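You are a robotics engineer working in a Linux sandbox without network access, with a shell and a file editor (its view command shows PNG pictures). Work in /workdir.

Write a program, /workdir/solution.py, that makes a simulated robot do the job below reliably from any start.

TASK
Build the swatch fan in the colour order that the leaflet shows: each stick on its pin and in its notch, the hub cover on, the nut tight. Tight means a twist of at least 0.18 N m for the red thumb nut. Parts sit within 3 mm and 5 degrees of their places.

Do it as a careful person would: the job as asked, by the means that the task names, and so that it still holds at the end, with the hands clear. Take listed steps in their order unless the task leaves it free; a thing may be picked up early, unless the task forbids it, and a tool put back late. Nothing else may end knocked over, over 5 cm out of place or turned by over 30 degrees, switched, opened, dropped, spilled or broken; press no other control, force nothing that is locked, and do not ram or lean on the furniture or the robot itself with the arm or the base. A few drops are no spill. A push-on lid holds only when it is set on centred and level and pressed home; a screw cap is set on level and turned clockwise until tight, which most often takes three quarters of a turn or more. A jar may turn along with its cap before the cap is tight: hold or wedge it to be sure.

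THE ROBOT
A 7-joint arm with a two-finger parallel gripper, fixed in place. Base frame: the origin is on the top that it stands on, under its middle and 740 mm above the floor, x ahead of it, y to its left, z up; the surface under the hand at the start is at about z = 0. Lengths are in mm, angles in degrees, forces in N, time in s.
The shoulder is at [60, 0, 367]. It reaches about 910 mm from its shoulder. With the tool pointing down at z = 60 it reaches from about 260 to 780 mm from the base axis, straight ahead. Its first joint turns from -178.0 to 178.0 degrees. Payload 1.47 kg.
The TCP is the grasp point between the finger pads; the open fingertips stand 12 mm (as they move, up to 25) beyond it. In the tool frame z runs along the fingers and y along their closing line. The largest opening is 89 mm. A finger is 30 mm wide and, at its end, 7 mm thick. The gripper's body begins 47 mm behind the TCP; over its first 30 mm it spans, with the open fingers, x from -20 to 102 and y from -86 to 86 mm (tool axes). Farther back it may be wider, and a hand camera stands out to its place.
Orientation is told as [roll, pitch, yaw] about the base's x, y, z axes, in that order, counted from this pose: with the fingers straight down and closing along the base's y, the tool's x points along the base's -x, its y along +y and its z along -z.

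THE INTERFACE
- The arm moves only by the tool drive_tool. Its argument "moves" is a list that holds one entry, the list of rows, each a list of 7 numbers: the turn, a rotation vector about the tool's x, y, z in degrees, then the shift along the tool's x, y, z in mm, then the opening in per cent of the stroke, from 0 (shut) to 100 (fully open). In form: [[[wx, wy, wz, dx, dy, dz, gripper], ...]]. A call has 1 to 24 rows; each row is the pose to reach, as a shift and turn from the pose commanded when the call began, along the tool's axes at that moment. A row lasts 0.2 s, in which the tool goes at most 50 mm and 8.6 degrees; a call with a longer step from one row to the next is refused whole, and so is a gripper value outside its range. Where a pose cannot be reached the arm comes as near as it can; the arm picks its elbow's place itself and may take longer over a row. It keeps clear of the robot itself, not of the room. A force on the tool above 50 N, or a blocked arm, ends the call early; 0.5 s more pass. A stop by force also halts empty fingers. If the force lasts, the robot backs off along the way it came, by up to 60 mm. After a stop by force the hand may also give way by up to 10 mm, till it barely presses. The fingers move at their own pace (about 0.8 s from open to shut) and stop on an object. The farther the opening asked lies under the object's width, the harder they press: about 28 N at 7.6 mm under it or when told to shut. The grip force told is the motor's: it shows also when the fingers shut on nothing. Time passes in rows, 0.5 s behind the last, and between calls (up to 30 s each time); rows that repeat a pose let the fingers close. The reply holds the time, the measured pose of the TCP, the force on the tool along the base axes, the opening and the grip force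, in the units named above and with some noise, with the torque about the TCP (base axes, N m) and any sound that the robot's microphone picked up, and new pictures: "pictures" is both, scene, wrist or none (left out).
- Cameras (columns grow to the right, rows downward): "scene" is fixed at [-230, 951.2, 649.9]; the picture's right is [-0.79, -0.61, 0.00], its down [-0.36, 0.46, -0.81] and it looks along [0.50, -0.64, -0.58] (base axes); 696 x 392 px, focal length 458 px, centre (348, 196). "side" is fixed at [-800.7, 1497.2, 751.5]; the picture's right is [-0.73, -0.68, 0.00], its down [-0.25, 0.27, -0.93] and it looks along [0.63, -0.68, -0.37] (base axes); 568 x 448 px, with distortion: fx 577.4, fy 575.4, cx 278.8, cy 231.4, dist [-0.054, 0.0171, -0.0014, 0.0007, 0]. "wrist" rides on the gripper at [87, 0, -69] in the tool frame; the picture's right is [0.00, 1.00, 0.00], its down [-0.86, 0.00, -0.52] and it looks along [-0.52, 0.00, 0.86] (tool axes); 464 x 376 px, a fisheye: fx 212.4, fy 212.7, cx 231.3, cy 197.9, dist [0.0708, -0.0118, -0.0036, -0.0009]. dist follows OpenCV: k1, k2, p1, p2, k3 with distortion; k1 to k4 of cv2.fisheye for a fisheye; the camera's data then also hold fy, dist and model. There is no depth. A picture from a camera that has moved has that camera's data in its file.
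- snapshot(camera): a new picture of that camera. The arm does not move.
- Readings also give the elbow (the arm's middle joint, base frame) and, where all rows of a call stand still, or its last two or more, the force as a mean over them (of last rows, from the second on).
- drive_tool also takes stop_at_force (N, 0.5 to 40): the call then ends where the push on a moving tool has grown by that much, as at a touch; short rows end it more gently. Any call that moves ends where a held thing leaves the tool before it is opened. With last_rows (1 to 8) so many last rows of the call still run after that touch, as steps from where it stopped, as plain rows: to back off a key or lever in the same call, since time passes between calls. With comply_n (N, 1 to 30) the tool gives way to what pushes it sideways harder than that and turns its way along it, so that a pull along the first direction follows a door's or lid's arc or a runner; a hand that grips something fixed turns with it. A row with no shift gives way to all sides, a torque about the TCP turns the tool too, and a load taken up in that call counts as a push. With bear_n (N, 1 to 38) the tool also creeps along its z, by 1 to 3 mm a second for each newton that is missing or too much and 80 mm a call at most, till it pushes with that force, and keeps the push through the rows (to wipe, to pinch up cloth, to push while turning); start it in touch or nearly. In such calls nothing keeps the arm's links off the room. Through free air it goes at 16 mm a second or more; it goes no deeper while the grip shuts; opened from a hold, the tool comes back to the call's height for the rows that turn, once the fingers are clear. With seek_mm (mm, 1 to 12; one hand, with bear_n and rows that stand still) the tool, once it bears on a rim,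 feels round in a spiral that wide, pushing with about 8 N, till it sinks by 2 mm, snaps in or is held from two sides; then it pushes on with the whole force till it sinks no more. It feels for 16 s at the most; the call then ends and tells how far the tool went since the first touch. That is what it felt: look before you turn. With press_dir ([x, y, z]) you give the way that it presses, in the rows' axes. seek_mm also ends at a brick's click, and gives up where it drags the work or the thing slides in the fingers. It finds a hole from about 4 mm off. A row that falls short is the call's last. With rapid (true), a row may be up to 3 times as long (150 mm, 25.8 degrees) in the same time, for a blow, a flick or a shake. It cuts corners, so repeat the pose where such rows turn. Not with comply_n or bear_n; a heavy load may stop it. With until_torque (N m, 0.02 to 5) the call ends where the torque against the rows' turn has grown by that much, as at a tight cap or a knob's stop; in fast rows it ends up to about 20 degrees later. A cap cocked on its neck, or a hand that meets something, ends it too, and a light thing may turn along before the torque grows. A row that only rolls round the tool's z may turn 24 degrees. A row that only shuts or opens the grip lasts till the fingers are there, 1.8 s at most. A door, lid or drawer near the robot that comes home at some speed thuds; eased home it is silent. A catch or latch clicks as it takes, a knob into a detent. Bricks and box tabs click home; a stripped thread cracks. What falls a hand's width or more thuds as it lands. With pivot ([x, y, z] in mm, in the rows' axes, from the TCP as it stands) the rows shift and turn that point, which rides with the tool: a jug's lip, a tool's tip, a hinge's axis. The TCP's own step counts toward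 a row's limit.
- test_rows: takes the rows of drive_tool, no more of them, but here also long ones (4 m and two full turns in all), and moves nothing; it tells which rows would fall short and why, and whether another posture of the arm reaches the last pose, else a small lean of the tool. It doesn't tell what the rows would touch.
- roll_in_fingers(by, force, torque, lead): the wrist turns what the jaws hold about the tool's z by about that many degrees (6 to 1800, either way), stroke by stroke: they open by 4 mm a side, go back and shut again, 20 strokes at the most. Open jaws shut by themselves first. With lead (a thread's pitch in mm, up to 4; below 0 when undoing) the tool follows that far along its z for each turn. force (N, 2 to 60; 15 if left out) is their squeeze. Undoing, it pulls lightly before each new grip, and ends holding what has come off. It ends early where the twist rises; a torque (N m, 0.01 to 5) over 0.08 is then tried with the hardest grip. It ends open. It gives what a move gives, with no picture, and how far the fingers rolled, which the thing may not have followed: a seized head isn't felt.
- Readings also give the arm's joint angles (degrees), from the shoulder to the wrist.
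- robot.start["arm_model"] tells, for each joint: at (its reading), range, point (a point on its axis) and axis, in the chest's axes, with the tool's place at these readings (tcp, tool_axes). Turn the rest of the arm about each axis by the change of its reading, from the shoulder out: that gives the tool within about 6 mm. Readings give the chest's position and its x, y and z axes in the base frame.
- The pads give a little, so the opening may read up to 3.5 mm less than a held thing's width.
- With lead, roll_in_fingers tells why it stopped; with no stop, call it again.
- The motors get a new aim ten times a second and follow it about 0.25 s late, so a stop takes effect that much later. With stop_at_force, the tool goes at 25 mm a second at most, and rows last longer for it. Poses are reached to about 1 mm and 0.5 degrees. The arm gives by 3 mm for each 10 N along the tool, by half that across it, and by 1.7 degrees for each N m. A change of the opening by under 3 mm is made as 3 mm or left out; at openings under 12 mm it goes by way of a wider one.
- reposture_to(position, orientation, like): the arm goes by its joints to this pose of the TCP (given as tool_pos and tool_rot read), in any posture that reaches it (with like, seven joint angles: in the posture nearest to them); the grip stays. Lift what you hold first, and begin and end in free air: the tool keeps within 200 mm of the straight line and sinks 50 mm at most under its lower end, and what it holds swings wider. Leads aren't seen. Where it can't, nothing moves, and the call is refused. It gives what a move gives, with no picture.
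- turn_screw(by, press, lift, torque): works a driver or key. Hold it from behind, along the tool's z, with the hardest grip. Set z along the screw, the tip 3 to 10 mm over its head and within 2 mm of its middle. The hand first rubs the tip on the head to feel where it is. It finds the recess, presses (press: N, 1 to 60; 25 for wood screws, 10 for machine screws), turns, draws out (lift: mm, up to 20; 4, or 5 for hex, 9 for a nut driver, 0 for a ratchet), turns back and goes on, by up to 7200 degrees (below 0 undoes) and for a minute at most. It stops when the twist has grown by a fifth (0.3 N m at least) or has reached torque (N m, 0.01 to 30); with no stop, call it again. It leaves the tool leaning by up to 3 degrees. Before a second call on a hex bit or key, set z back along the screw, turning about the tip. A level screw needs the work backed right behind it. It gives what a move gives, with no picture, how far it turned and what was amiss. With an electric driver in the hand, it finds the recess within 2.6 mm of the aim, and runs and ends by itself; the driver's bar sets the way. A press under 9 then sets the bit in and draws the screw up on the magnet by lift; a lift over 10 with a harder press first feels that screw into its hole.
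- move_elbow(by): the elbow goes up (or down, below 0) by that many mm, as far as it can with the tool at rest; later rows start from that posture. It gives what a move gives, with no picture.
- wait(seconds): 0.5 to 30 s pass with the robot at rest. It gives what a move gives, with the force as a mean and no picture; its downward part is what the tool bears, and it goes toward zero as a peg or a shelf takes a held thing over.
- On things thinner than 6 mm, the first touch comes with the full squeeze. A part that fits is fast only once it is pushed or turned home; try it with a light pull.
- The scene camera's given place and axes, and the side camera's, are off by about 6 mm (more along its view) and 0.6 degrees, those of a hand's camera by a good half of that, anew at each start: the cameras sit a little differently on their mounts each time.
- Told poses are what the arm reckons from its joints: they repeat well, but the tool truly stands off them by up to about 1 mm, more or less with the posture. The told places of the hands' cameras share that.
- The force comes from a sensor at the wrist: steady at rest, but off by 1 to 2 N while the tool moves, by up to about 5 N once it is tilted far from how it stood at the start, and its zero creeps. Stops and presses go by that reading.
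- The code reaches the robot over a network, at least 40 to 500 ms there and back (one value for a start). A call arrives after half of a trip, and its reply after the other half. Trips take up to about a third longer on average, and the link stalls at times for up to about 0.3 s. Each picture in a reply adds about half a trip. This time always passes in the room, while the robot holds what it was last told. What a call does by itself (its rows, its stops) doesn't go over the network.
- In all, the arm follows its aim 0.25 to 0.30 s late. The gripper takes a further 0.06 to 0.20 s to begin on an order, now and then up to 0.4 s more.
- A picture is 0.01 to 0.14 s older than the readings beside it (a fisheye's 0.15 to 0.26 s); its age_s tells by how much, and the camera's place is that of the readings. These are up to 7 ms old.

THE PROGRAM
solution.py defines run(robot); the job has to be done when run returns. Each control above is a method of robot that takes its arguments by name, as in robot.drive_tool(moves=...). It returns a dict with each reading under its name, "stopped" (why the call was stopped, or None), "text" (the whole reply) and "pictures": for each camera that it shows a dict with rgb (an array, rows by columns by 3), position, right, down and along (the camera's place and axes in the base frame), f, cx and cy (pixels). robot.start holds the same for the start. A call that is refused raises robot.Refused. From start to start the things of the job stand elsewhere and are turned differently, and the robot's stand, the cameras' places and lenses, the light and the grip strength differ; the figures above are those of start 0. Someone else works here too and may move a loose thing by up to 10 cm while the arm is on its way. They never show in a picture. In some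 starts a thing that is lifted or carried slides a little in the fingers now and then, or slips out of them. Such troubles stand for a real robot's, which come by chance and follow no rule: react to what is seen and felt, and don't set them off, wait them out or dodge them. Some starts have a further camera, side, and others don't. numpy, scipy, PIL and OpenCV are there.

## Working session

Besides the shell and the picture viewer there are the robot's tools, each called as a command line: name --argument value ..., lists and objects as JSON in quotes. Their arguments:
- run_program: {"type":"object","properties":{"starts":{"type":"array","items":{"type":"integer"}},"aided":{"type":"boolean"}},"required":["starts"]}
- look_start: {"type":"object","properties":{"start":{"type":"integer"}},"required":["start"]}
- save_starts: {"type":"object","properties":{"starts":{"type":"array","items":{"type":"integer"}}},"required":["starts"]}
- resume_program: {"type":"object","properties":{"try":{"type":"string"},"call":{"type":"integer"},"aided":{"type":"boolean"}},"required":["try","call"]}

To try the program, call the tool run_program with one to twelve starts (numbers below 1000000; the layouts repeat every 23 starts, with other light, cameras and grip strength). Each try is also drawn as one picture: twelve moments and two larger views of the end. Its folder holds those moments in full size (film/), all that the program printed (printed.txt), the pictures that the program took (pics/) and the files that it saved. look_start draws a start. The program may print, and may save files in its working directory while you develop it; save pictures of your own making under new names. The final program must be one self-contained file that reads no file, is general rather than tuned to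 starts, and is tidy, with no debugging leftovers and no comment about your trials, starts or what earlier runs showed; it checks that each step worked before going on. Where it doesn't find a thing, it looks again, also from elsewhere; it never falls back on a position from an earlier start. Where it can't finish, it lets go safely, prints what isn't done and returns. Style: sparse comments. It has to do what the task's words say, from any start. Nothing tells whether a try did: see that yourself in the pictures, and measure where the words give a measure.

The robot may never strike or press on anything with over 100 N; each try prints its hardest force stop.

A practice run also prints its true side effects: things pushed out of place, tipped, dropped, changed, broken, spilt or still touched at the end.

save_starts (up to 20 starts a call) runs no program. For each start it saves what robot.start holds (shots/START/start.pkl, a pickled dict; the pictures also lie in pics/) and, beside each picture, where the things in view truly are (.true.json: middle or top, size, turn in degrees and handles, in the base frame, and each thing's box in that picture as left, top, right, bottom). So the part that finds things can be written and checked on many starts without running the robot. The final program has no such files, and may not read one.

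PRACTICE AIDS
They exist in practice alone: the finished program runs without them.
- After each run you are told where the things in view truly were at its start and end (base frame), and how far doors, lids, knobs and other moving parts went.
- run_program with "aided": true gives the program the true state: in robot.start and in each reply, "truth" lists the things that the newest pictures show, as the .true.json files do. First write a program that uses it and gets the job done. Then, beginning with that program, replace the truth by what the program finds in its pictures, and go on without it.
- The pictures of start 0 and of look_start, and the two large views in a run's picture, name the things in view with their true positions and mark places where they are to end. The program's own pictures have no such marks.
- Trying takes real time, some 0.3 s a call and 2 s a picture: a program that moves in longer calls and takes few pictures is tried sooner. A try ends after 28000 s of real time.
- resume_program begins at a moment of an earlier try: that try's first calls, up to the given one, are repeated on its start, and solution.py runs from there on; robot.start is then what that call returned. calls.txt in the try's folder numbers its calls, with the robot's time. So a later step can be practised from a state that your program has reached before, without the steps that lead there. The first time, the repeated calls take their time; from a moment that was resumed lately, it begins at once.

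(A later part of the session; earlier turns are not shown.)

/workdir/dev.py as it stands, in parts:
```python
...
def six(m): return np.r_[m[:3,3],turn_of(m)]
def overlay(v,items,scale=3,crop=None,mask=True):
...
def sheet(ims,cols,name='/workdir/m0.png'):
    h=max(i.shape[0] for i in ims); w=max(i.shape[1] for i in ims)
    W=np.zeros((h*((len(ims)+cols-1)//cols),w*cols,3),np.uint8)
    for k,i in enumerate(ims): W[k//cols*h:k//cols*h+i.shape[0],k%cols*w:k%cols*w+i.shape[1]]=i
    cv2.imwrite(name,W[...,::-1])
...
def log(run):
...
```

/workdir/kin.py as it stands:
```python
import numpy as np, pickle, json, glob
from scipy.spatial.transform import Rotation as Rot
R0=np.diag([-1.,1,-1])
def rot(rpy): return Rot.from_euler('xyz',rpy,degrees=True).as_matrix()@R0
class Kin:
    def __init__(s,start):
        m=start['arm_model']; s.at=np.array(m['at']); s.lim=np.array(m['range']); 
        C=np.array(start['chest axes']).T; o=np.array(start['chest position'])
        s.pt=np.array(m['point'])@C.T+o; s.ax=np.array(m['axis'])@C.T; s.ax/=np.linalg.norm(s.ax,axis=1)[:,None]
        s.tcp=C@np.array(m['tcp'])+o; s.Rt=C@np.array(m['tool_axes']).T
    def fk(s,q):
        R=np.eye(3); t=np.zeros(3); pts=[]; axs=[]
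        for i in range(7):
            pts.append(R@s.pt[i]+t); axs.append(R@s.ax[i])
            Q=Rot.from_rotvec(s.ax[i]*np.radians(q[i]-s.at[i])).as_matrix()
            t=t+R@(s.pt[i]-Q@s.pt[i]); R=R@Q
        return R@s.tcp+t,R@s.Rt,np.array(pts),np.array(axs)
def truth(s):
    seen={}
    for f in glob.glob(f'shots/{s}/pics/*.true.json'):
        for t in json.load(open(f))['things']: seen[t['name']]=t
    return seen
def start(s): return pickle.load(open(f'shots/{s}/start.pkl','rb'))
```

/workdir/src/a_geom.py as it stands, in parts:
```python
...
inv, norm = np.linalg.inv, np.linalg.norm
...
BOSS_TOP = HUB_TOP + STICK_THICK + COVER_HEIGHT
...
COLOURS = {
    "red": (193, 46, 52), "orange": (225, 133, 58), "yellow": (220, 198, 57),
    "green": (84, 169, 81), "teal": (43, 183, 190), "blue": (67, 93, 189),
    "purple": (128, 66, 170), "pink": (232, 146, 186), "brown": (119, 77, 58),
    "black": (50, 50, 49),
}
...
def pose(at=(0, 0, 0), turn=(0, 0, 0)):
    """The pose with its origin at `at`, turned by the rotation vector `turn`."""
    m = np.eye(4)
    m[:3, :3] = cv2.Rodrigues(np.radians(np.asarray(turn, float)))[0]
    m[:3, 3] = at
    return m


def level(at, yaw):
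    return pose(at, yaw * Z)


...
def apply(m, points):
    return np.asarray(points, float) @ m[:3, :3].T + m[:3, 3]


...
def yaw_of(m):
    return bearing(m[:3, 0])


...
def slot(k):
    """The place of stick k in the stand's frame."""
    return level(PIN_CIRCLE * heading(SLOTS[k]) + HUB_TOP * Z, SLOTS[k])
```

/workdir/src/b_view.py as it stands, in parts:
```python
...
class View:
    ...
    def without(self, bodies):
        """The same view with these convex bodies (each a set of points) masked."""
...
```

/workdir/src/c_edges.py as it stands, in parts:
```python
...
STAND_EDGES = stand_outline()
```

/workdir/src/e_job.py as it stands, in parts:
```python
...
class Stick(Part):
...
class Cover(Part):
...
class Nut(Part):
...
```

```bash
cd /workdir && sed -n 120,175p runs/019_start16/trace.txt | cut -c1-330; tail -50 runs/019_start16/calls.txt | cut -c1-260
```

```text
 541.8 c64 p21 spot_stand [190.7, 397.2, 0.1, 0.0, 0.2, -85.3] 0.87
 541.8 c64 p21 fit sits 0.98 [-0.5, 0.3, 0.6, 0.1, -0.1, -0.0]
 541.8 c64 p21 sits thumb nut True
 541.8 c64 p21 install ===== thumb nut
 544.7 c65 p21 travel [191.0, 397.0, 108.0] lean 0 [72, 16, -1, 140, 0, 24, -90]
 545.9 c66 p22 spot_stand [191.4, 397.4, -0.0, -0.1, -0.0, -85.3] 0.99
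 548.4 c68 p23 spot_stand [191.3, 397.5, -0.0, -0.1, -0.0, -85.2] 1.00
 615.9 c71 p23 note STOP  F=[0.2, 0.4, -0.4] M=[-0.06, 0.03, 0.01] fingers rolled: 1080.0 | strokes: 7
 678.8 c72 p23 note STOP  F=[-0.1, -0.2, -0.4] M=[0.03, -0.01, 0.01] fingers rolled: 990.0 | strokes: 7
 702.4 c73 p23 note STOP the twist at the wrist rose to the torque asked for F=[0.0, -0.5, -0.9] M=[0.06, 0.0, 0.0] fingers rolled: 85.0 | strokes: 3
 705.9 c75 p23 grip 0 -> 25.2 F=[-0.3, 0.4, -0.5]
 707.4 c76 p23 note STOP stopped in row 4: the torque grew by the amount asked F=[-0.7, 0.9, -0.4] M=[-0.09, -0.19, -0.21] 
 709.2 c77 p23 grip 35.0 -> 35.1 F=[-0.3, 0.0, -0.5]
 709.2 c77 p23 twist_holds True
 713.6 c80 p23 travel [177.0, 384.0, 105.0] lean 0 [71, 14, 2, 143, 0, 23, 31]
 714.8 c81 p24 spot_stand [190.9, 396.6, -0.5, -0.1, 0.1, -85.1] 0.99
 714.8 c81 p24 fit sits 0.70 [-3.0, 3.6, 7.1, -0.3, 0.2, 0.0]
 714.8 c81 p24 sits thumb nut False
 717.4 c82 p24 travel [198.0, 378.0, 105.0] lean 0 [65, 14, 5, 143, -3, 23, -40]
 718.5 c83 p25 spot_stand [191.2, 396.6, 0.3, -0.1, 0.1, -85.1] 0.88
 718.5 c83 p25 fit sits 0.72 [-0.6, 0.2, 0.7, 0.2, -0.1, -0.0]
 718.5 c83 p25 sits thumb nut True
 718.5 c83 p25 tighten ===== tight
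 721.8 c84 p25 travel [171.0, 395.0, 124.0] lean 0 [75, 12, 0, 142, 0, 26, 69]
 723.0 c85 p26 spot_stand [190.9, 396.9, -0.2, -0.1, 0.1, -85.0] 0.96
 723.0 c85 p26 fit sits 0.88 [-1.1, -1.2, 2.1, 0.7, 0.4, 0.7]
 723.0 c85 p26 sits red stick True
 723.0 c85 p26 fit sits 1.00 [-0.5, -0.9, 3.2, 0.6, 1.1, 0.6]
 723.0 c85 p26 sits orange stick False
 728.9 c86 p26 travel [231.0, 496.0, 79.0] lean 0 [63, 34, 8, 115, -9, 31, -171]
 730.0 c87 p27 spot_stand [191.7, 397.1, 0.5, -0.2, 0.0, -85.0] 0.95
 730.0 c87 p27 fit sits 1.00 [0.3, 0.6, 2.6, -0.1, 1.4, -0.2]
 730.0 c87 p27 sits orange stick False
 736.7 c88 p27 travel [210.0, 492.0, 79.0] lean 0 [74, 32, -1, 118, 2, 30, 114]
 738.0 c89 p28 spot_stand [190.8, 397.5, -0.7, -0.1, 0.1, -85.2] 0.92
 738.0 c89 p28 fit sits 0.98 [-0.6, -0.5, 1.8, 0.6, 0.2, 0.3]
 738.0 c89 p28 sits orange stick True
 738.0 c89 p28 fit sits 1.00 [-0.7, -0.9, 3.6, 0.5, 1.4, 1.0]
 738.0 c89 p28 sits yellow stick False
 744.5 c90 p28 travel [260.0, 479.0, 78.0] lean 0 [64, 34, 3, 116, -3, 30, -160]
 745.6 c91 p29 spot_stand [191.6, 397.3, -0.0, -0.1, 0.0, -85.1] 0.96
 745.6 c91 p29 fit sits 1.00 [-0.4, 0.4, 0.9, -0.3, 0.3, 0.2]
 745.6 c91 p29 sits yellow stick True
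 745.6 c91 p29 fit sits 1.00 [-1.0, -0.4, 3.8, 0.4, 2.1, 0.7]
 745.6 c91 p29 sits green stick False
 747.1 c92 p29 travel [282.0, 454.0, 79.0] lean 0 [62, 32, 2, 120, -2, 29, -146]
 748.3 c93 p30 spot_stand [191.4, 397.3, -0.1, -0.1, 0.1, -85.1] 0.96
 748.3 c93 p30 fit sits 1.00 [0.2, 0.3, -0.1, -0.1, -0.2, 0.2]
 748.3 c93 p30 sits green stick True
 748.3 c93 p30 fit sits 0.50 [-0.2, -0.5, 1.8, 0.1, -0.1, 0.2]
 748.3 c93 p30 sits teal stick False
 749.7 c94 p30 travel [295.0, 423.0, 79.0] lean 0 [60, 29, 1, 125, 0, 26, -133]
 750.9 c95 p31 spot_stand [191.7, 397.0, -0.1, -0.1, 0.2, -85.1] 0.96
 750.9 c95 p31 fit sits 1.00 [-1.0, -0.3, 0.6, -0.2, -0.3, 0.2]
 750.9 c95 p31 sits teal stick True
 750.9 c95 p31 fit sits 0.50 [-0.1, -0.1, 1.4, -0.1, -0.2, 0.2]
291 702.4 s roll_in_fingers
292 704.1 s drive_tool
293 705.9 s drive_tool
294 707.4 s drive_tool
295 709.2 s drive_tool
296 710.7 s drive_tool
297 711.9 s drive_tool
298 713.6 s reposture_to
299 714.8 s drive_tool
300 717.4 s reposture_to
301 718.5 s drive_tool
302 721.8 s reposture_to
303 723.0 s drive_tool
304 728.9 s reposture_to
305 730.0 s drive_tool
306 736.7 s reposture_to
307 738.0 s drive_tool
308 744.5 s reposture_to
309 745.6 s drive_tool
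310 747.1 s reposture_to
311 748.3 s drive_tool
312 749.7 s reposture_to
313 750.9 s drive_tool
314 752.3 s reposture_to
315 753.5 s drive_tool
316 754.9 s reposture_to
317 756.1 s drive_tool
318 758.5 s reposture_to
319 759.7 s drive_tool
320 763.8 s reposture_to
321 766.5 s drive_tool
322 768.3 s drive_tool
323 769.9 s drive_tool
324 771.5 s drive_tool
325 773.0 s drive_tool
326 774.6 s drive_tool
327 776.2 s drive_tool
328 777.8 s drive_tool
329 779.3 s drive_tool
330 780.9 s drive_tool
331 782.5 s drive_tool
332 784.1 s drive_tool
333 785.8 s drive_tool
334 787.4 s drive_tool
335 788.9 s drive_tool
336 790.5 s drive_tool
337 791.7 s drive_tool
338 793.4 s drive_tool
339 794.8 s drive_tool
340 796.7 s drive_tool
```

```bash
cd /workdir && sed -n 175,240p runs/019_start16/trace.txt | cut -c1-250; ls runs/01[2-8]*/; grep -h -E "^ *[0-9.]+ c[0-9]+ p-?[0-9]+ \[" runs/01[2-8]*/trace.txt | cut -c1-200 | head -60
```

```text
 750.9 c95 p31 fit sits 0.50 [-0.1, -0.1, 1.4, -0.1, -0.2, 0.2]
 750.9 c95 p31 sits blue stick False
 752.3 c96 p31 travel [298.0, 389.0, 78.0] lean 0 [59, 26, 0, 131, 1, 24, -118]
 753.5 c97 p32 spot_stand [191.8, 396.9, -0.3, -0.1, 0.0, -85.0] 0.94
 753.5 c97 p32 fit sits 1.00 [0.9, -0.1, 1.1, -0.0, 0.7, 0.1]
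 753.5 c97 p32 sits blue stick True
 753.5 c97 p32 fit sits 1.00 [-0.8, 0.4, 2.7, -0.2, 1.7, -0.5]
 753.5 c97 p32 sits purple stick False
 754.9 c98 p32 travel [290.0, 357.0, 78.0] lean 0 [58, 22, -1, 138, 1, 20, -102]
 756.1 c99 p33 spot_stand [191.5, 396.6, -0.1, -0.1, -0.0, -85.0] 0.94
 756.1 c99 p33 fit sits 0.99 [-0.6, 0.2, 2.6, -0.1, 1.3, -0.1]
 756.1 c99 p33 sits purple stick False
 758.5 c100 p33 travel [285.0, 379.0, 79.0] lean 0 [56, 24, 3, 134, -3, 22, -166]
 759.7 c101 p34 spot_stand [191.1, 397.3, -0.2, -0.0, 0.2, -85.1] 0.94
 759.7 c101 p34 fit sits 1.00 [-0.6, -0.8, 1.5, 0.5, 0.4, 0.4]
 759.7 c101 p34 sits purple stick True
 759.7 c101 p34 fit sits 0.98 [0.5, 0.3, 2.6, -0.4, 1.8, -1.1]
 759.7 c101 p34 sits pink stick True
 759.7 c101 p34 fit sits 0.97 [-0.1, 0.2, 0.9, -0.5, 0.2, 0.0]
 759.7 c101 p34 sits brown stick True
 759.7 c101 p34 fit sits 0.97 [-1.1, 0.6, 1.9, -0.8, 0.2, 0.1]
 759.7 c101 p34 sits black stick True
 759.7 c101 p34 fit sits 0.88 [-0.0, -0.5, 0.3, -0.4, 0.0, -0.0]
 759.7 c101 p34 sits hub cover True
 759.7 c101 p34 fit sits 0.70 [-0.0, -0.2, 0.8, -0.0, 0.3, -0.0]
 759.7 c101 p34 sits thumb nut True
 759.7 c101 p34 inspect 12 seated
 763.8 c102 p34 travel [191.0, 397.0, 100.0] lean 0 [73, 17, -1, 140, 0, 23, -20]
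 768.3 c104 p34 grip 0 -> 25.2 F=[0.9, -0.2, -0.5]
 769.9 c105 p34 [0.0, 0.2, -91.7] [0.0, 0.09, 0.32] None
 771.5 c106 p34 [0.0, 0.2, -95.8] [-0.03, -0.11, 0.35] None
 773.0 c107 p34 [-0.3, 0.1, -99.8] [-0.08, -0.19, 0.24] None
 774.6 c108 p34 [-0.3, 0.1, -103.8] [0.04, 0.08, 0.22] None
 776.2 c109 p34 [-0.2, 0.2, -108.1] [0.08, 0.03, 0.26] None
 777.8 c110 p34 [-0.1, 0.2, -112.0] [0.05, 0.11, 0.12] None
 779.3 c111 p34 [-0.1, 0.3, -116.1] [-0.03, 0.12, -0.05] None
 780.9 c112 p34 [-0.3, -0.1, -120.0] [-0.05, -0.02, 0.1] None
 782.5 c113 p34 [-0.2, 0.1, -123.8] [0.13, -0.04, 0.37] None
 784.1 c114 p34 [-0.1, 0.1, -127.9] [0.1, 0.03, 0.27] None
 785.8 c115 p34 [-0.1, 0.1, -131.9] [0.1, 0.07, 0.3] None
 787.4 c116 p34 [-0.1, 0.2, -136.0] [-0.01, -0.04, 0.24] None
 788.9 c117 p34 [-0.1, 0.2, -139.7] [0.13, 0.07, 0.12] None
 790.5 c118 p34 [-0.1, -0.1, -144.0] [0.08, 0.0, 0.07] None
 791.7 c119 p35 ([192.0, 397.0, 49.0], 104.0, 0) ([226.0, 400.0, 27.0], -85.0, 0)
 793.4 c120 p35 grip 35 -> 34.8 F=[0.1, -0.3, -0.8]
runs/012_start16/:
calls.txt
film
film.png
log.pkl
pics
printed.txt
solution.py
state_down.pkl
state_hub_cover.pkl
state_over.pkl
state_picked.pkl
trace.txt

runs/013_start16/:
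calls.txt
film
film.png
log.pkl
pics
printed.txt
solution.py
state_hub_cover.pkl
state_picked.pkl
trace.txt

runs/014_start16/:
calls.txt
film
film.png
log.pkl
pics
printed.txt
solution.py
state_down.pkl
state_hub_cover.pkl
state_over.pkl
state_picked.pkl
trace.txt

runs/015_start16/:
calls.txt
film
film.png
pics
printed.txt
solution.py
start.pkl

runs/016_start16/:
calls.txt
film
film.png
log.pkl
pics
printed.txt
solution.py
state_hub_cover.pkl
state_ready.pkl
state_thumb_nut.pkl
trace.txt

runs/017_start16/:
calls.txt
film
film.png
log.pkl
pics
printed.txt
solution.py
state_hub_cover.pkl
state_ready.pkl
state_thumb_nut.pkl
trace.txt

runs/018_start16/:
calls.txt
film
film.png
log.pkl
pics
printed.txt
solution.py
state_hub_cover.pkl
state_ready.pkl
state_thumb_nut.pkl
trace.txt
 612.7 c48 p11 [0.4, 0.7, 39.3] [-0.04, 0.03, 0.03] [0.2, 0.1, -0.3] None 28.0
 614.3 c49 p11 [0.4, 0.7, 39.3] [-0.02, 0.0, 0.02] [0.0, 0.0, 0.0] None 27.9
 615.9 c50 p11 [0.4, 0.7, 39.3] [-0.06, 0.03, 0.03] [0.2, 0.3, -0.1] None 27.7
 617.4 c51 p11 [0.4, 0.7, 39.3] [-0.06, -0.03, 0.03] [-0.1, 0.3, 0.0] None 27.9
 619.0 c52 p11 [0.4, 0.7, 39.3] [-0.02, 0.03, 0.01] [0.2, 0.0, -0.1] None 28.0
 620.6 c53 p11 [0.4, 0.7, 39.3] [0.0, 0.03, 0.02] [0.1, -0.1, 0.1] None 27.6
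 622.2 c54 p11 [0.4, 0.7, 39.3] [-0.02, 0.04, 0.01] [0.3, 0.0, -0.3] None 28.3
 623.8 c55 p11 [0.4, 0.7, 39.3] [-0.02, 0.03, 0.02] [0.2, 0.1, 0.2] None 28.5
 640.8 c49 p12 [0.3, 0.4, -171.6] [-0.18, 0.0, 0.03] [1.3, -2.9, 1.1] None 27.5
 642.3 c50 p12 [0.4, 0.4, -173.7] [0.16, 0.08, 0.08] [1.3, -2.6, 0.1] None 27.9
 643.9 c51 p12 [0.4, 0.3, -175.8] [0.11, 0.07, 0.02] [1.4, -2.7, -0.2] None 27.8
 645.5 c52 p12 [0.2, 0.1, -177.7] [-0.06, -0.01, -0.01] [0.8, -3.3, 0.7] None 28.2
 647.1 c53 p12 [0.3, 0.2, -179.3] [-0.27, -0.1, 0.12] [1.2, -3.1, 1.5] None 28.0
 648.6 c54 p12 [0.2, 0.6, 178.5] [0.15, -0.02, 0.21] [0.4, -0.4, -0.3] None 28.0
 650.2 c55 p12 [0.2, 0.6, 176.8] [-0.25, 0.06, 0.33] [-0.3, -0.3, 1.0] None 27.6
 651.8 c56 p12 [0.2, 0.6, 174.9] [-0.02, 0.01, 0.37] [0.4, -0.8, 0.6] None 27.3
```

```bash
cd /workdir && cat > t1.py <<'E'
exec(open('dev.py').read())
exec(open('src/e_job.py').read())
L=log('019'); print([(i,v.tag) for i,v in enumerate(L)])
L1=log('011'); print([(i,v.tag) for i,v in enumerate(L1)])
for r in ('003','005','008','009','011'):
    try:
        print(r,sorted({v.reply['grasp_force'] for v in log(r)})[-5:])
    except Exception as e: print(r,e)
E
python t1.py
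```

```text
[(0, 'look_from'), (1, 'look_from'), (2, 'look_from'), (3, 'look_from'), (4, 'look_from'), (5, 'look_from'), (6, 'g'), (7, 'size_up'), (8, 'size_up'), (9, 'install'), (10, 'look_from'), (11, 'look_from'), (12, 'look_from'), (13, 'look_from'), (14, 'look_from'), (15, 'look_from'), (16, 'look_from'), (17, 'look_from'), (18, 'g'), (19, 'size_up'), (20, 'size_up'), (21, 'install'), (22, 'look_from'), (23, 'tighten'), (24, 'look_from'), (25, 'look_from'), (26, 'look_from'), (27, 'look_from'), (28, 'look_from'), (29, 'look_from'), (30, 'look_from'), (31, 'look_from'), (32, 'look_from'), (33, 'look_from'), (34, 'look_from'), (35, '<module>')]
[(0, 'look_from'), (1, 'look_from'), (2, 'look_from'), (3, '<lambda>'), (4, 'read_leaflet'), (5, 'read_leaflet'), (6, 'look_from'), (7, 'look_from'), (8, 'look_from'), (9, 'look_from'), (10, 'look_from'), (11, 'look_from'), (12, 'look_from'), (13, 'look_from'), (14, 'g'), (15, 'size_up'), (16, 'size_up'), (17, 'put_stick'), (18, 'look_from'), (19, 'g'), (20, 'size_up'), (21, 'size_up'), (22, 'put_stick'), (23, 'look_from'), (24, 'g'), (25, 'size_up'), (26, 'size_up'), (27, 'put_stick'), (28, 'look_from'), (29, 'g'), (30, 'size_up'), (31, 'size_up'), (32, 'put_stick'), (33, 'look_from'), (34, 'g'), (35, 'size_up'), (36, 'size_up'), (37, 'put_stick'), (38, 'look_from'), (39, 'g'), (40, 'size_up'), (41, 'size_up'), (42, 'put_stick'), (43, 'look_from'), (44, 'g'), (45, 'size_up'), (46, 'size_up'), (47, 'put_stick'), (48, 'look_from'), (49, 'g'), (50, 'size_up'), (51, 'size_up'), (52, 'put_stick'), (53, 'look_from'), (54, 'g'), (55, 'size_up'), (56, 'size_up'), (57, 'put_stick'), (58, 'look_from'), (59, 'g'), (60, 'size_up'), (61, 'size_up'), (62, 'put_stick'), (63, 'look_from'), (64, 'g'), (65, 'size_up'), (66, 'size_up'), (67, 'put_cover'),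 (68, 'look_from'), (69, 'look_from'), (70, 'g'), (71, 'size_up'), (72, 'size_up'), (73, 'put_cover'), (74, 'look_from'), (75, 'look_from'), (76, 'g'), (77, 'size_up'), (78, 'size_up'), (79, 'put_cover'), (80, 'look_from'), (81, 'look_from'), (82, 'g'), (83, 'size_up'), (84, 'size_up'), (85, 'put_cover'), (86, 'look_from'), (87, 'look_from'), (88, 'look_from'), (89, 'look_from'), (90, 'look_from'), (91, 'look_from'), (92, 'look_from'), (93, 'look_from'), (94, 'look_from'), (95, 'look_from'), (96, 'g'), (97, 'size_up'), (98, 'size_up'), (99, 'put_cover'), (100, 'look_from'), (101, 'look_from'), (102, 'g'), (103, 'size_up'), (104, 'size_up'), (105, 'put_cover')]
003 [Errno 2] No such file or directory: '/workdir/runs/003_start3/log.pkl'
005 [Errno 2] No such file or directory: '/workdir/runs/005_start10/log.pkl'
008 [Errno 2] No such file or directory: '/workdir/runs/008_start15/log.pkl'
009 too many values to unpack (expected 5)
011 [28.1, 28.2, 28.3, 28.4, 28.5]
```

```bash
cd /workdir && cat > t1.py <<'E'
exec(open('dev.py').read())
exec(open('src/e_job.py').read())
L=log('019'); L1=log('011')
sticks=[Stick(c) for c in COLOURS]
for k,s in enumerate(sticks): s.seat=slot(k)
cover,nut=Cover(),Nut(); nut.seat=pose(BOSS_TOP*Z)
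def standin(v,seated):
    near=v.stand
    for _ in range(2):
        near=STAND_EDGES.fit([v.without([b for p in seated for b in p.bodies(near@p.seat)])],level((*near[:2,3],0),yaw_of(near)),(3,3,1.5,.2,.2,2)).place
    return near
def sits(v,stand,part,seated,spread,err=np.eye(4)):
    others=[o for o in seated if o is not part and (part.colour or o is nut)]
    v=v.without([b for o in others for b in o.bodies(stand@o.seat)])
    seat=stand@part.seat@err
    fit=part.edges.fit([v],seat,spread,part.hold)
    off=inv(seat)@fit.place
    return np.r_[fit.share,six(off)]
for name,v,seated in (('011 68',L1[68],sticks),('019 0',L[0],sticks),('019 10',L[10],sticks+[cover]),('019 26',L[26],sticks+[cover,nut])):
    st=standin(v,seated); print(name)
    for p in seated:
        print('  %-13s'%p.name,sits(v,st,p,seated,p.spread),sits(v,st,p,seated,(3,3,1,.5,.5,3)))
print('after release')
for k in range(10):
    v=L1[17+5*k]; seated=sticks[:k+1]; st=standin(v,seated); p=sticks[k]
    up=inv(pose((0,0,4),(0,2,0)))
    print('  %-13s'%p.name,sits(v,st,p,seated,p.spread),sits(v,st,p,seated,(3,3,1,.5,.5,3)),sits(v,st,p,seated,p.spread,up),sits(v,st,p,seated,(3,3,1,.5,.5,3),up))
for i in (24,25):
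    v=L[i]; seated=sticks+[cover,nut]; st=standin(v,seated)
    print(sits(v,st,nut,seated,nut.spread),sits(v,st,nut,seated,(3,3,1,.5,.5,3)),sits(v,st,nut,seated,(3,3,1,.5,.5,3),pose(-6*Z)))
sheet([overlay(L[i],[(nut.edges,L[i].stand@nut.seat)],4,(apply(L[i].stand,50*Z),90,90)) for i in (21,24,25,26)],4)
E
python t1.py
```

```text
011 68
  red stick     [ 0.48  4.16 -0.1   0.69  0.    0.26  0.21] [ 0.48  4.26 -0.12  0.14 -0.    0.02  0.22]
  orange stick  [ 0.5   4.    0.64  1.98 -0.06  0.43 -0.13] [ 0.51  4.27  0.53  0.54 -0.03  0.03 -0.11]
  yellow stick  [ 0.53  3.53  1.11  3.5  -0.18  1.22 -0.05] [ 0.53  4.14  0.77  0.89 -0.07  0.06  0.09]
  green stick   [ 0.71  3.    1.63  4.98 -0.34  4.78 -0.8 ] [ 0.67 -0.71  0.82 -0.12 -0.01  0.44 -0.11]
  teal stick    [ 0.66  0.44  0.8   2.74 -0.18  2.51 -0.47] [ 0.64  1.38  0.27 -0.81 -0.05  1.05 -0.27]
  blue stick    [ 0.64  1.66  0.89  3.26 -0.41  3.14 -0.49] [ 0.57 -0.18  0.26 -0.37 -0.03  0.5  -0.03]
  purple stick  [ 0.73  2.38  1.01  3.29 -0.14  3.85 -0.71] [ 0.62 -1.98  0.44 -0.29  0.01  0.29 -0.12]
  pink stick    [ 0.73  2.4   0.65  3.37 -0.07  3.6  -0.79] [ 0.63 -1.92  0.22 -0.13  0.01  0.2  -0.35]
  brown stick   [0.62 3.53 0.61 1.55 0.04 0.92 0.05] [ 0.59  4.22  0.5   0.25 -0.    0.04  0.1 ]
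  black stick   [0.67 2.44 0.37 2.38 0.17 3.14 0.16] [ 0.6  -2.04  0.23 -0.3   0.02  0.14  0.28]
019 0
  red stick     [ 0.97 -0.56 -1.19  3.    0.84  1.11  0.87] [ 0.97 -0.04 -0.31  0.52  0.19  0.11  0.54]
  orange stick  [ 1.   -0.33 -0.83  3.31  0.76  1.21  0.66] [ 1.   -0.04  0.02  0.63  0.16  0.01  0.3 ]
  yellow stick  [ 1.   -0.29 -0.56  3.19  0.71  1.64  0.88] [ 1.   -0.27  0.21  0.31  0.13  0.16  0.5 ]
  green stick   [ 1.    0.09 -0.12  2.94  0.75  1.82  0.52] [ 1.   -0.07  0.33  0.31  0.11  0.11  0.22]
  teal stick    [ 1.   -0.25 -0.33  0.88  0.08 -0.81  0.1 ] [ 1.   -0.37 -0.29  0.34  0.02 -0.02  0.16]
  blue stick    [ 1.    0.39 -0.23  0.77 -0.04 -0.49  0.15] [ 1.    0.29 -0.26  0.26 -0.01 -0.01  0.14]
  purple stick  [ 1.   -0.28  0.45  2.29 -0.35  1.09 -0.35] [ 1.   -0.4   0.17  0.46 -0.07  0.05 -0.2 ]
  pink stick    [ 1.   -0.43  0.37  1.79 -0.36  0.74 -0.69] [ 1.   -0.44  0.03  0.36 -0.07  0.01 -0.52]
  brown stick   [ 0.98 -0.38  0.39  0.88 -0.68 -0.06  0.21] [ 0.98 -0.34  0.31  0.51 -0.12 -0.14  0.23]
  black stick   [ 0.99 -0.85  0.79  2.01 -1.14  0.48  0.08] [ 0.99 -0.58  0.34  0.63 -0.22 -0.07  0.25]
019 10
  red stick     [ 0.93 -0.72 -0.91  1.57  0.43  0.39  0.77] [ 0.93 -0.35 -0.5   0.34  0.1  -0.03  0.64]
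  orange stick  [ 1.   -0.63 -0.7   2.84  0.55  0.9   0.58] [ 1.   -0.25  0.02  0.56  0.13 -0.02  0.3 ]
  yellow stick  [ 1.   -0.49 -0.51  2.78  0.44  1.27  0.85] [ 0.99 -0.57  0.1   0.45  0.09  0.04  0.53]
  green stick   [ 1.   -0.55 -0.29  3.24  0.37  1.5   0.59] [ 1.   -0.66  0.17  0.54  0.08  0.02  0.33]
  teal stick    [ 0.5  -0.14 -0.31  1.33  0.08 -0.21  0.15] [ 0.5  -0.3  -0.26  0.36  0.02 -0.    0.18]
  blue stick    [ 0.5  -0.11 -0.12  1.02 -0.04 -0.23  0.1 ] [ 0.5  -0.23 -0.15  0.27 -0.01 -0.01  0.09]
  purple stick  [ 1.   -0.27  0.53  2.38 -0.22  1.18 -0.35] [ 1.   -0.39  0.21  0.38 -0.05  0.03 -0.17]
  pink stick    [ 1.    0.68  0.64  2.37 -0.23  1.97 -1.04] [ 0.98 -0.39  0.07  0.14 -0.03  0.1  -0.56]
  brown stick   [ 1.   -0.57  0.87  1.63 -0.84  0.45 -0.03] [ 1.   -0.33  0.5   0.37 -0.14 -0.03  0.11]
  black stick   [ 0.97 -1.54  0.98  1.88 -0.84  0.26  0.08] [ 0.97 -0.84  0.54  0.5  -0.17 -0.05  0.15]
  hub cover     [ 0.79 -0.26 -0.98  0.35  0.04 -0.08  0.  ] [ 0.79 -0.26 -0.97  0.33  0.02 -0.06 -0.  ]
019 26
  red stick     [ 0.88 -1.06 -1.2   2.14  0.67  0.41  0.73] [ 0.88 -0.34 -0.7   0.45  0.14 -0.06  0.62]
  orange stick  [ 1.   -0.52 -0.88  3.2   0.64  1.07  0.62] [ 1.   -0.14 -0.05  0.56  0.14 -0.02  0.29]
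  yellow stick  [ 1.   -0.44 -0.72  3.45  0.46  1.55  0.91] [ 1.   -0.48  0.06  0.5   0.09  0.03  0.52]
  green stick   [ 1.   -0.27 -0.37  3.83  0.39  1.97  0.69] [ 1.   -0.55  0.21  0.53  0.08  0.05  0.35]
  teal stick    [ 0.5  -0.16 -0.32  1.66  0.09 -0.12  0.19] [ 0.5  -0.34 -0.23  0.41  0.02 -0.    0.19]
  blue stick    [ 0.5  -0.14 -0.06  1.36 -0.05 -0.23  0.1 ] [ 0.5  -0.31 -0.11  0.36 -0.01 -0.    0.09]
  purple stick  [ 1.   -0.13  0.65  2.56 -0.17  1.54 -0.49] [ 1.   -0.4   0.29  0.3  -0.03  0.07 -0.25]
  pink stick    [ 0.98  0.41  0.74  2.49 -0.36  1.82 -1.1 ] [ 0.97 -0.36  0.19  0.21 -0.05  0.1  -0.67]
  brown stick   [ 0.97 -0.28  0.54  0.83 -0.56  0.26  0.03] [ 0.97 -0.2   0.39  0.23 -0.1  -0.01  0.1 ]
  black stick   [ 0.97 -1.25  0.89  1.85 -0.84  0.34  0.04] [ 0.97 -0.68  0.45  0.49 -0.17 -0.04  0.14]
  hub cover     [ 0.88 -0.3  -0.8   0.35 -0.5  -0.02 -0.  ] [ 0.87 -0.29 -0.86  0.31 -0.17 -0.03 -0.  ]
  thumb nut     [ 0.7  -0.35  0.06  0.77 -0.01  0.26 -0.  ] [ 0.68 -0.39 -0.19  0.24  0.01  0.07 -0.  ]
after release
  red stick     [ 1.   -0.15 -0.36  0.99  0.31  0.45  0.24] [ 1.    0.16 -0.31  0.31  0.05  0.2   0.22] [ 1.    0.1  -0.31  4.48  0.36  2.27  0.21] [ 1.    1.54 -0.    0.92  0.09  0.96  0.09]
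  orange stick  [ 1.    0.23 -0.12  0.37 -0.15 -0.1   0.15] [ 1.    0.27 -0.11  0.28 -0.03 -0.12  0.14] [ 1.    0.43 -0.13  3.79 -0.18  1.69  0.15] [ 1.    1.4  -0.15  0.88 -0.03  0.58  0.13]
  yellow stick  [ 1.   -0.76  0.26  1.14 -0.3   0.28  0.24] [ 1.   -0.52  0.27  0.45 -0.05  0.02  0.23] [ 1.   -0.51  0.24  4.5  -0.33  2.03  0.25] [ 1.    0.65  0.21  0.82 -0.05  0.63  0.22]
  green stick   [ 1.   -0.21 -0.03 -0.2   0.09 -0.05 -0.2 ] [ 1.   -0.26 -0.03 -0.08  0.01 -0.01 -0.19] [ 1.   -0.01 -0.04  3.21  0.05  1.73 -0.19] [ 1.    0.94 -0.1   0.51 -0.02  0.69 -0.17]
  teal stick    [ 0.97 -0.41 -0.51 -0.04 -0.26 -0.12  0.23] [ 0.97 -0.45 -0.49  0.06 -0.03 -0.07  0.22] [ 0.97 -0.17 -0.53  3.23 -0.32  1.61  0.24] [ 0.97  0.68 -0.54  0.54 -0.05  0.57  0.22]
  blue stick    [ 1.    0.11 -0.18  0.65  0.72  0.13  0.11] [ 1.    0.29 -0.17  0.32  0.11  0.02  0.11] [ 1.    0.42 -0.07  4.08  0.8   1.95  0.06] [ 1.    1.92  0.47  0.99  0.16  0.82 -0.11]
  purple stick  [ 0.97 -0.91  0.05  1.66  0.14  0.68 -0.11] [ 0.96 -0.48  0.01  0.4   0.01  0.2  -0.09] [ 0.96 -0.61  0.03  4.91  0.12  2.39 -0.1 ] [ 0.95  0.66 -0.12  0.66 -0.01  0.72 -0.05]
  pink stick    [ 1.   -0.43 -0.19  0.4  -0.01  0.03 -0.24] [ 1.   -0.35 -0.2   0.19 -0.   -0.04 -0.24] [ 1.   -0.19 -0.21  3.73 -0.02  1.77 -0.23] [ 1.    0.77 -0.3   0.74 -0.01  0.59 -0.18]
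  brown stick   [ 0.97 -0.02  0.08 -0.55  0.3  -0.67  0.41] [ 0.97 -0.24  0.06  0.09  0.04 -0.34  0.41] [0.97 0.18 0.06 2.75 0.25 1.06 0.41] [0.95 0.82 0.02 0.73 0.01 0.23 0.42]
  black stick   [ 0.93 -0.44  0.13  0.35 -0.04  0.08  0.37] [ 0.93 -0.36  0.13  0.13 -0.01 -0.    0.37] [ 0.93 -0.22  0.12  3.71 -0.1   1.84  0.37] [ 0.93  0.71  0.09  0.65 -0.03  0.65  0.38]
[ 0.7  -2.95  3.59  7.1  -0.3   0.15  0.  ] [ 0.55 -0.07 -0.32  0.21  0.04  0.03 -0.  ] [ 0.43  2.06 -2.44  1.27  0.04  0.03 -0.  ]
[ 0.72 -0.59  0.16  0.67  0.19 -0.12 -0.  ] [ 0.67 -0.42  0.23  0.3   0.04 -0.02 -0.  ] [ 0.57  1.77  1.03  2.17 -0.06  0.03 -0.01]
```

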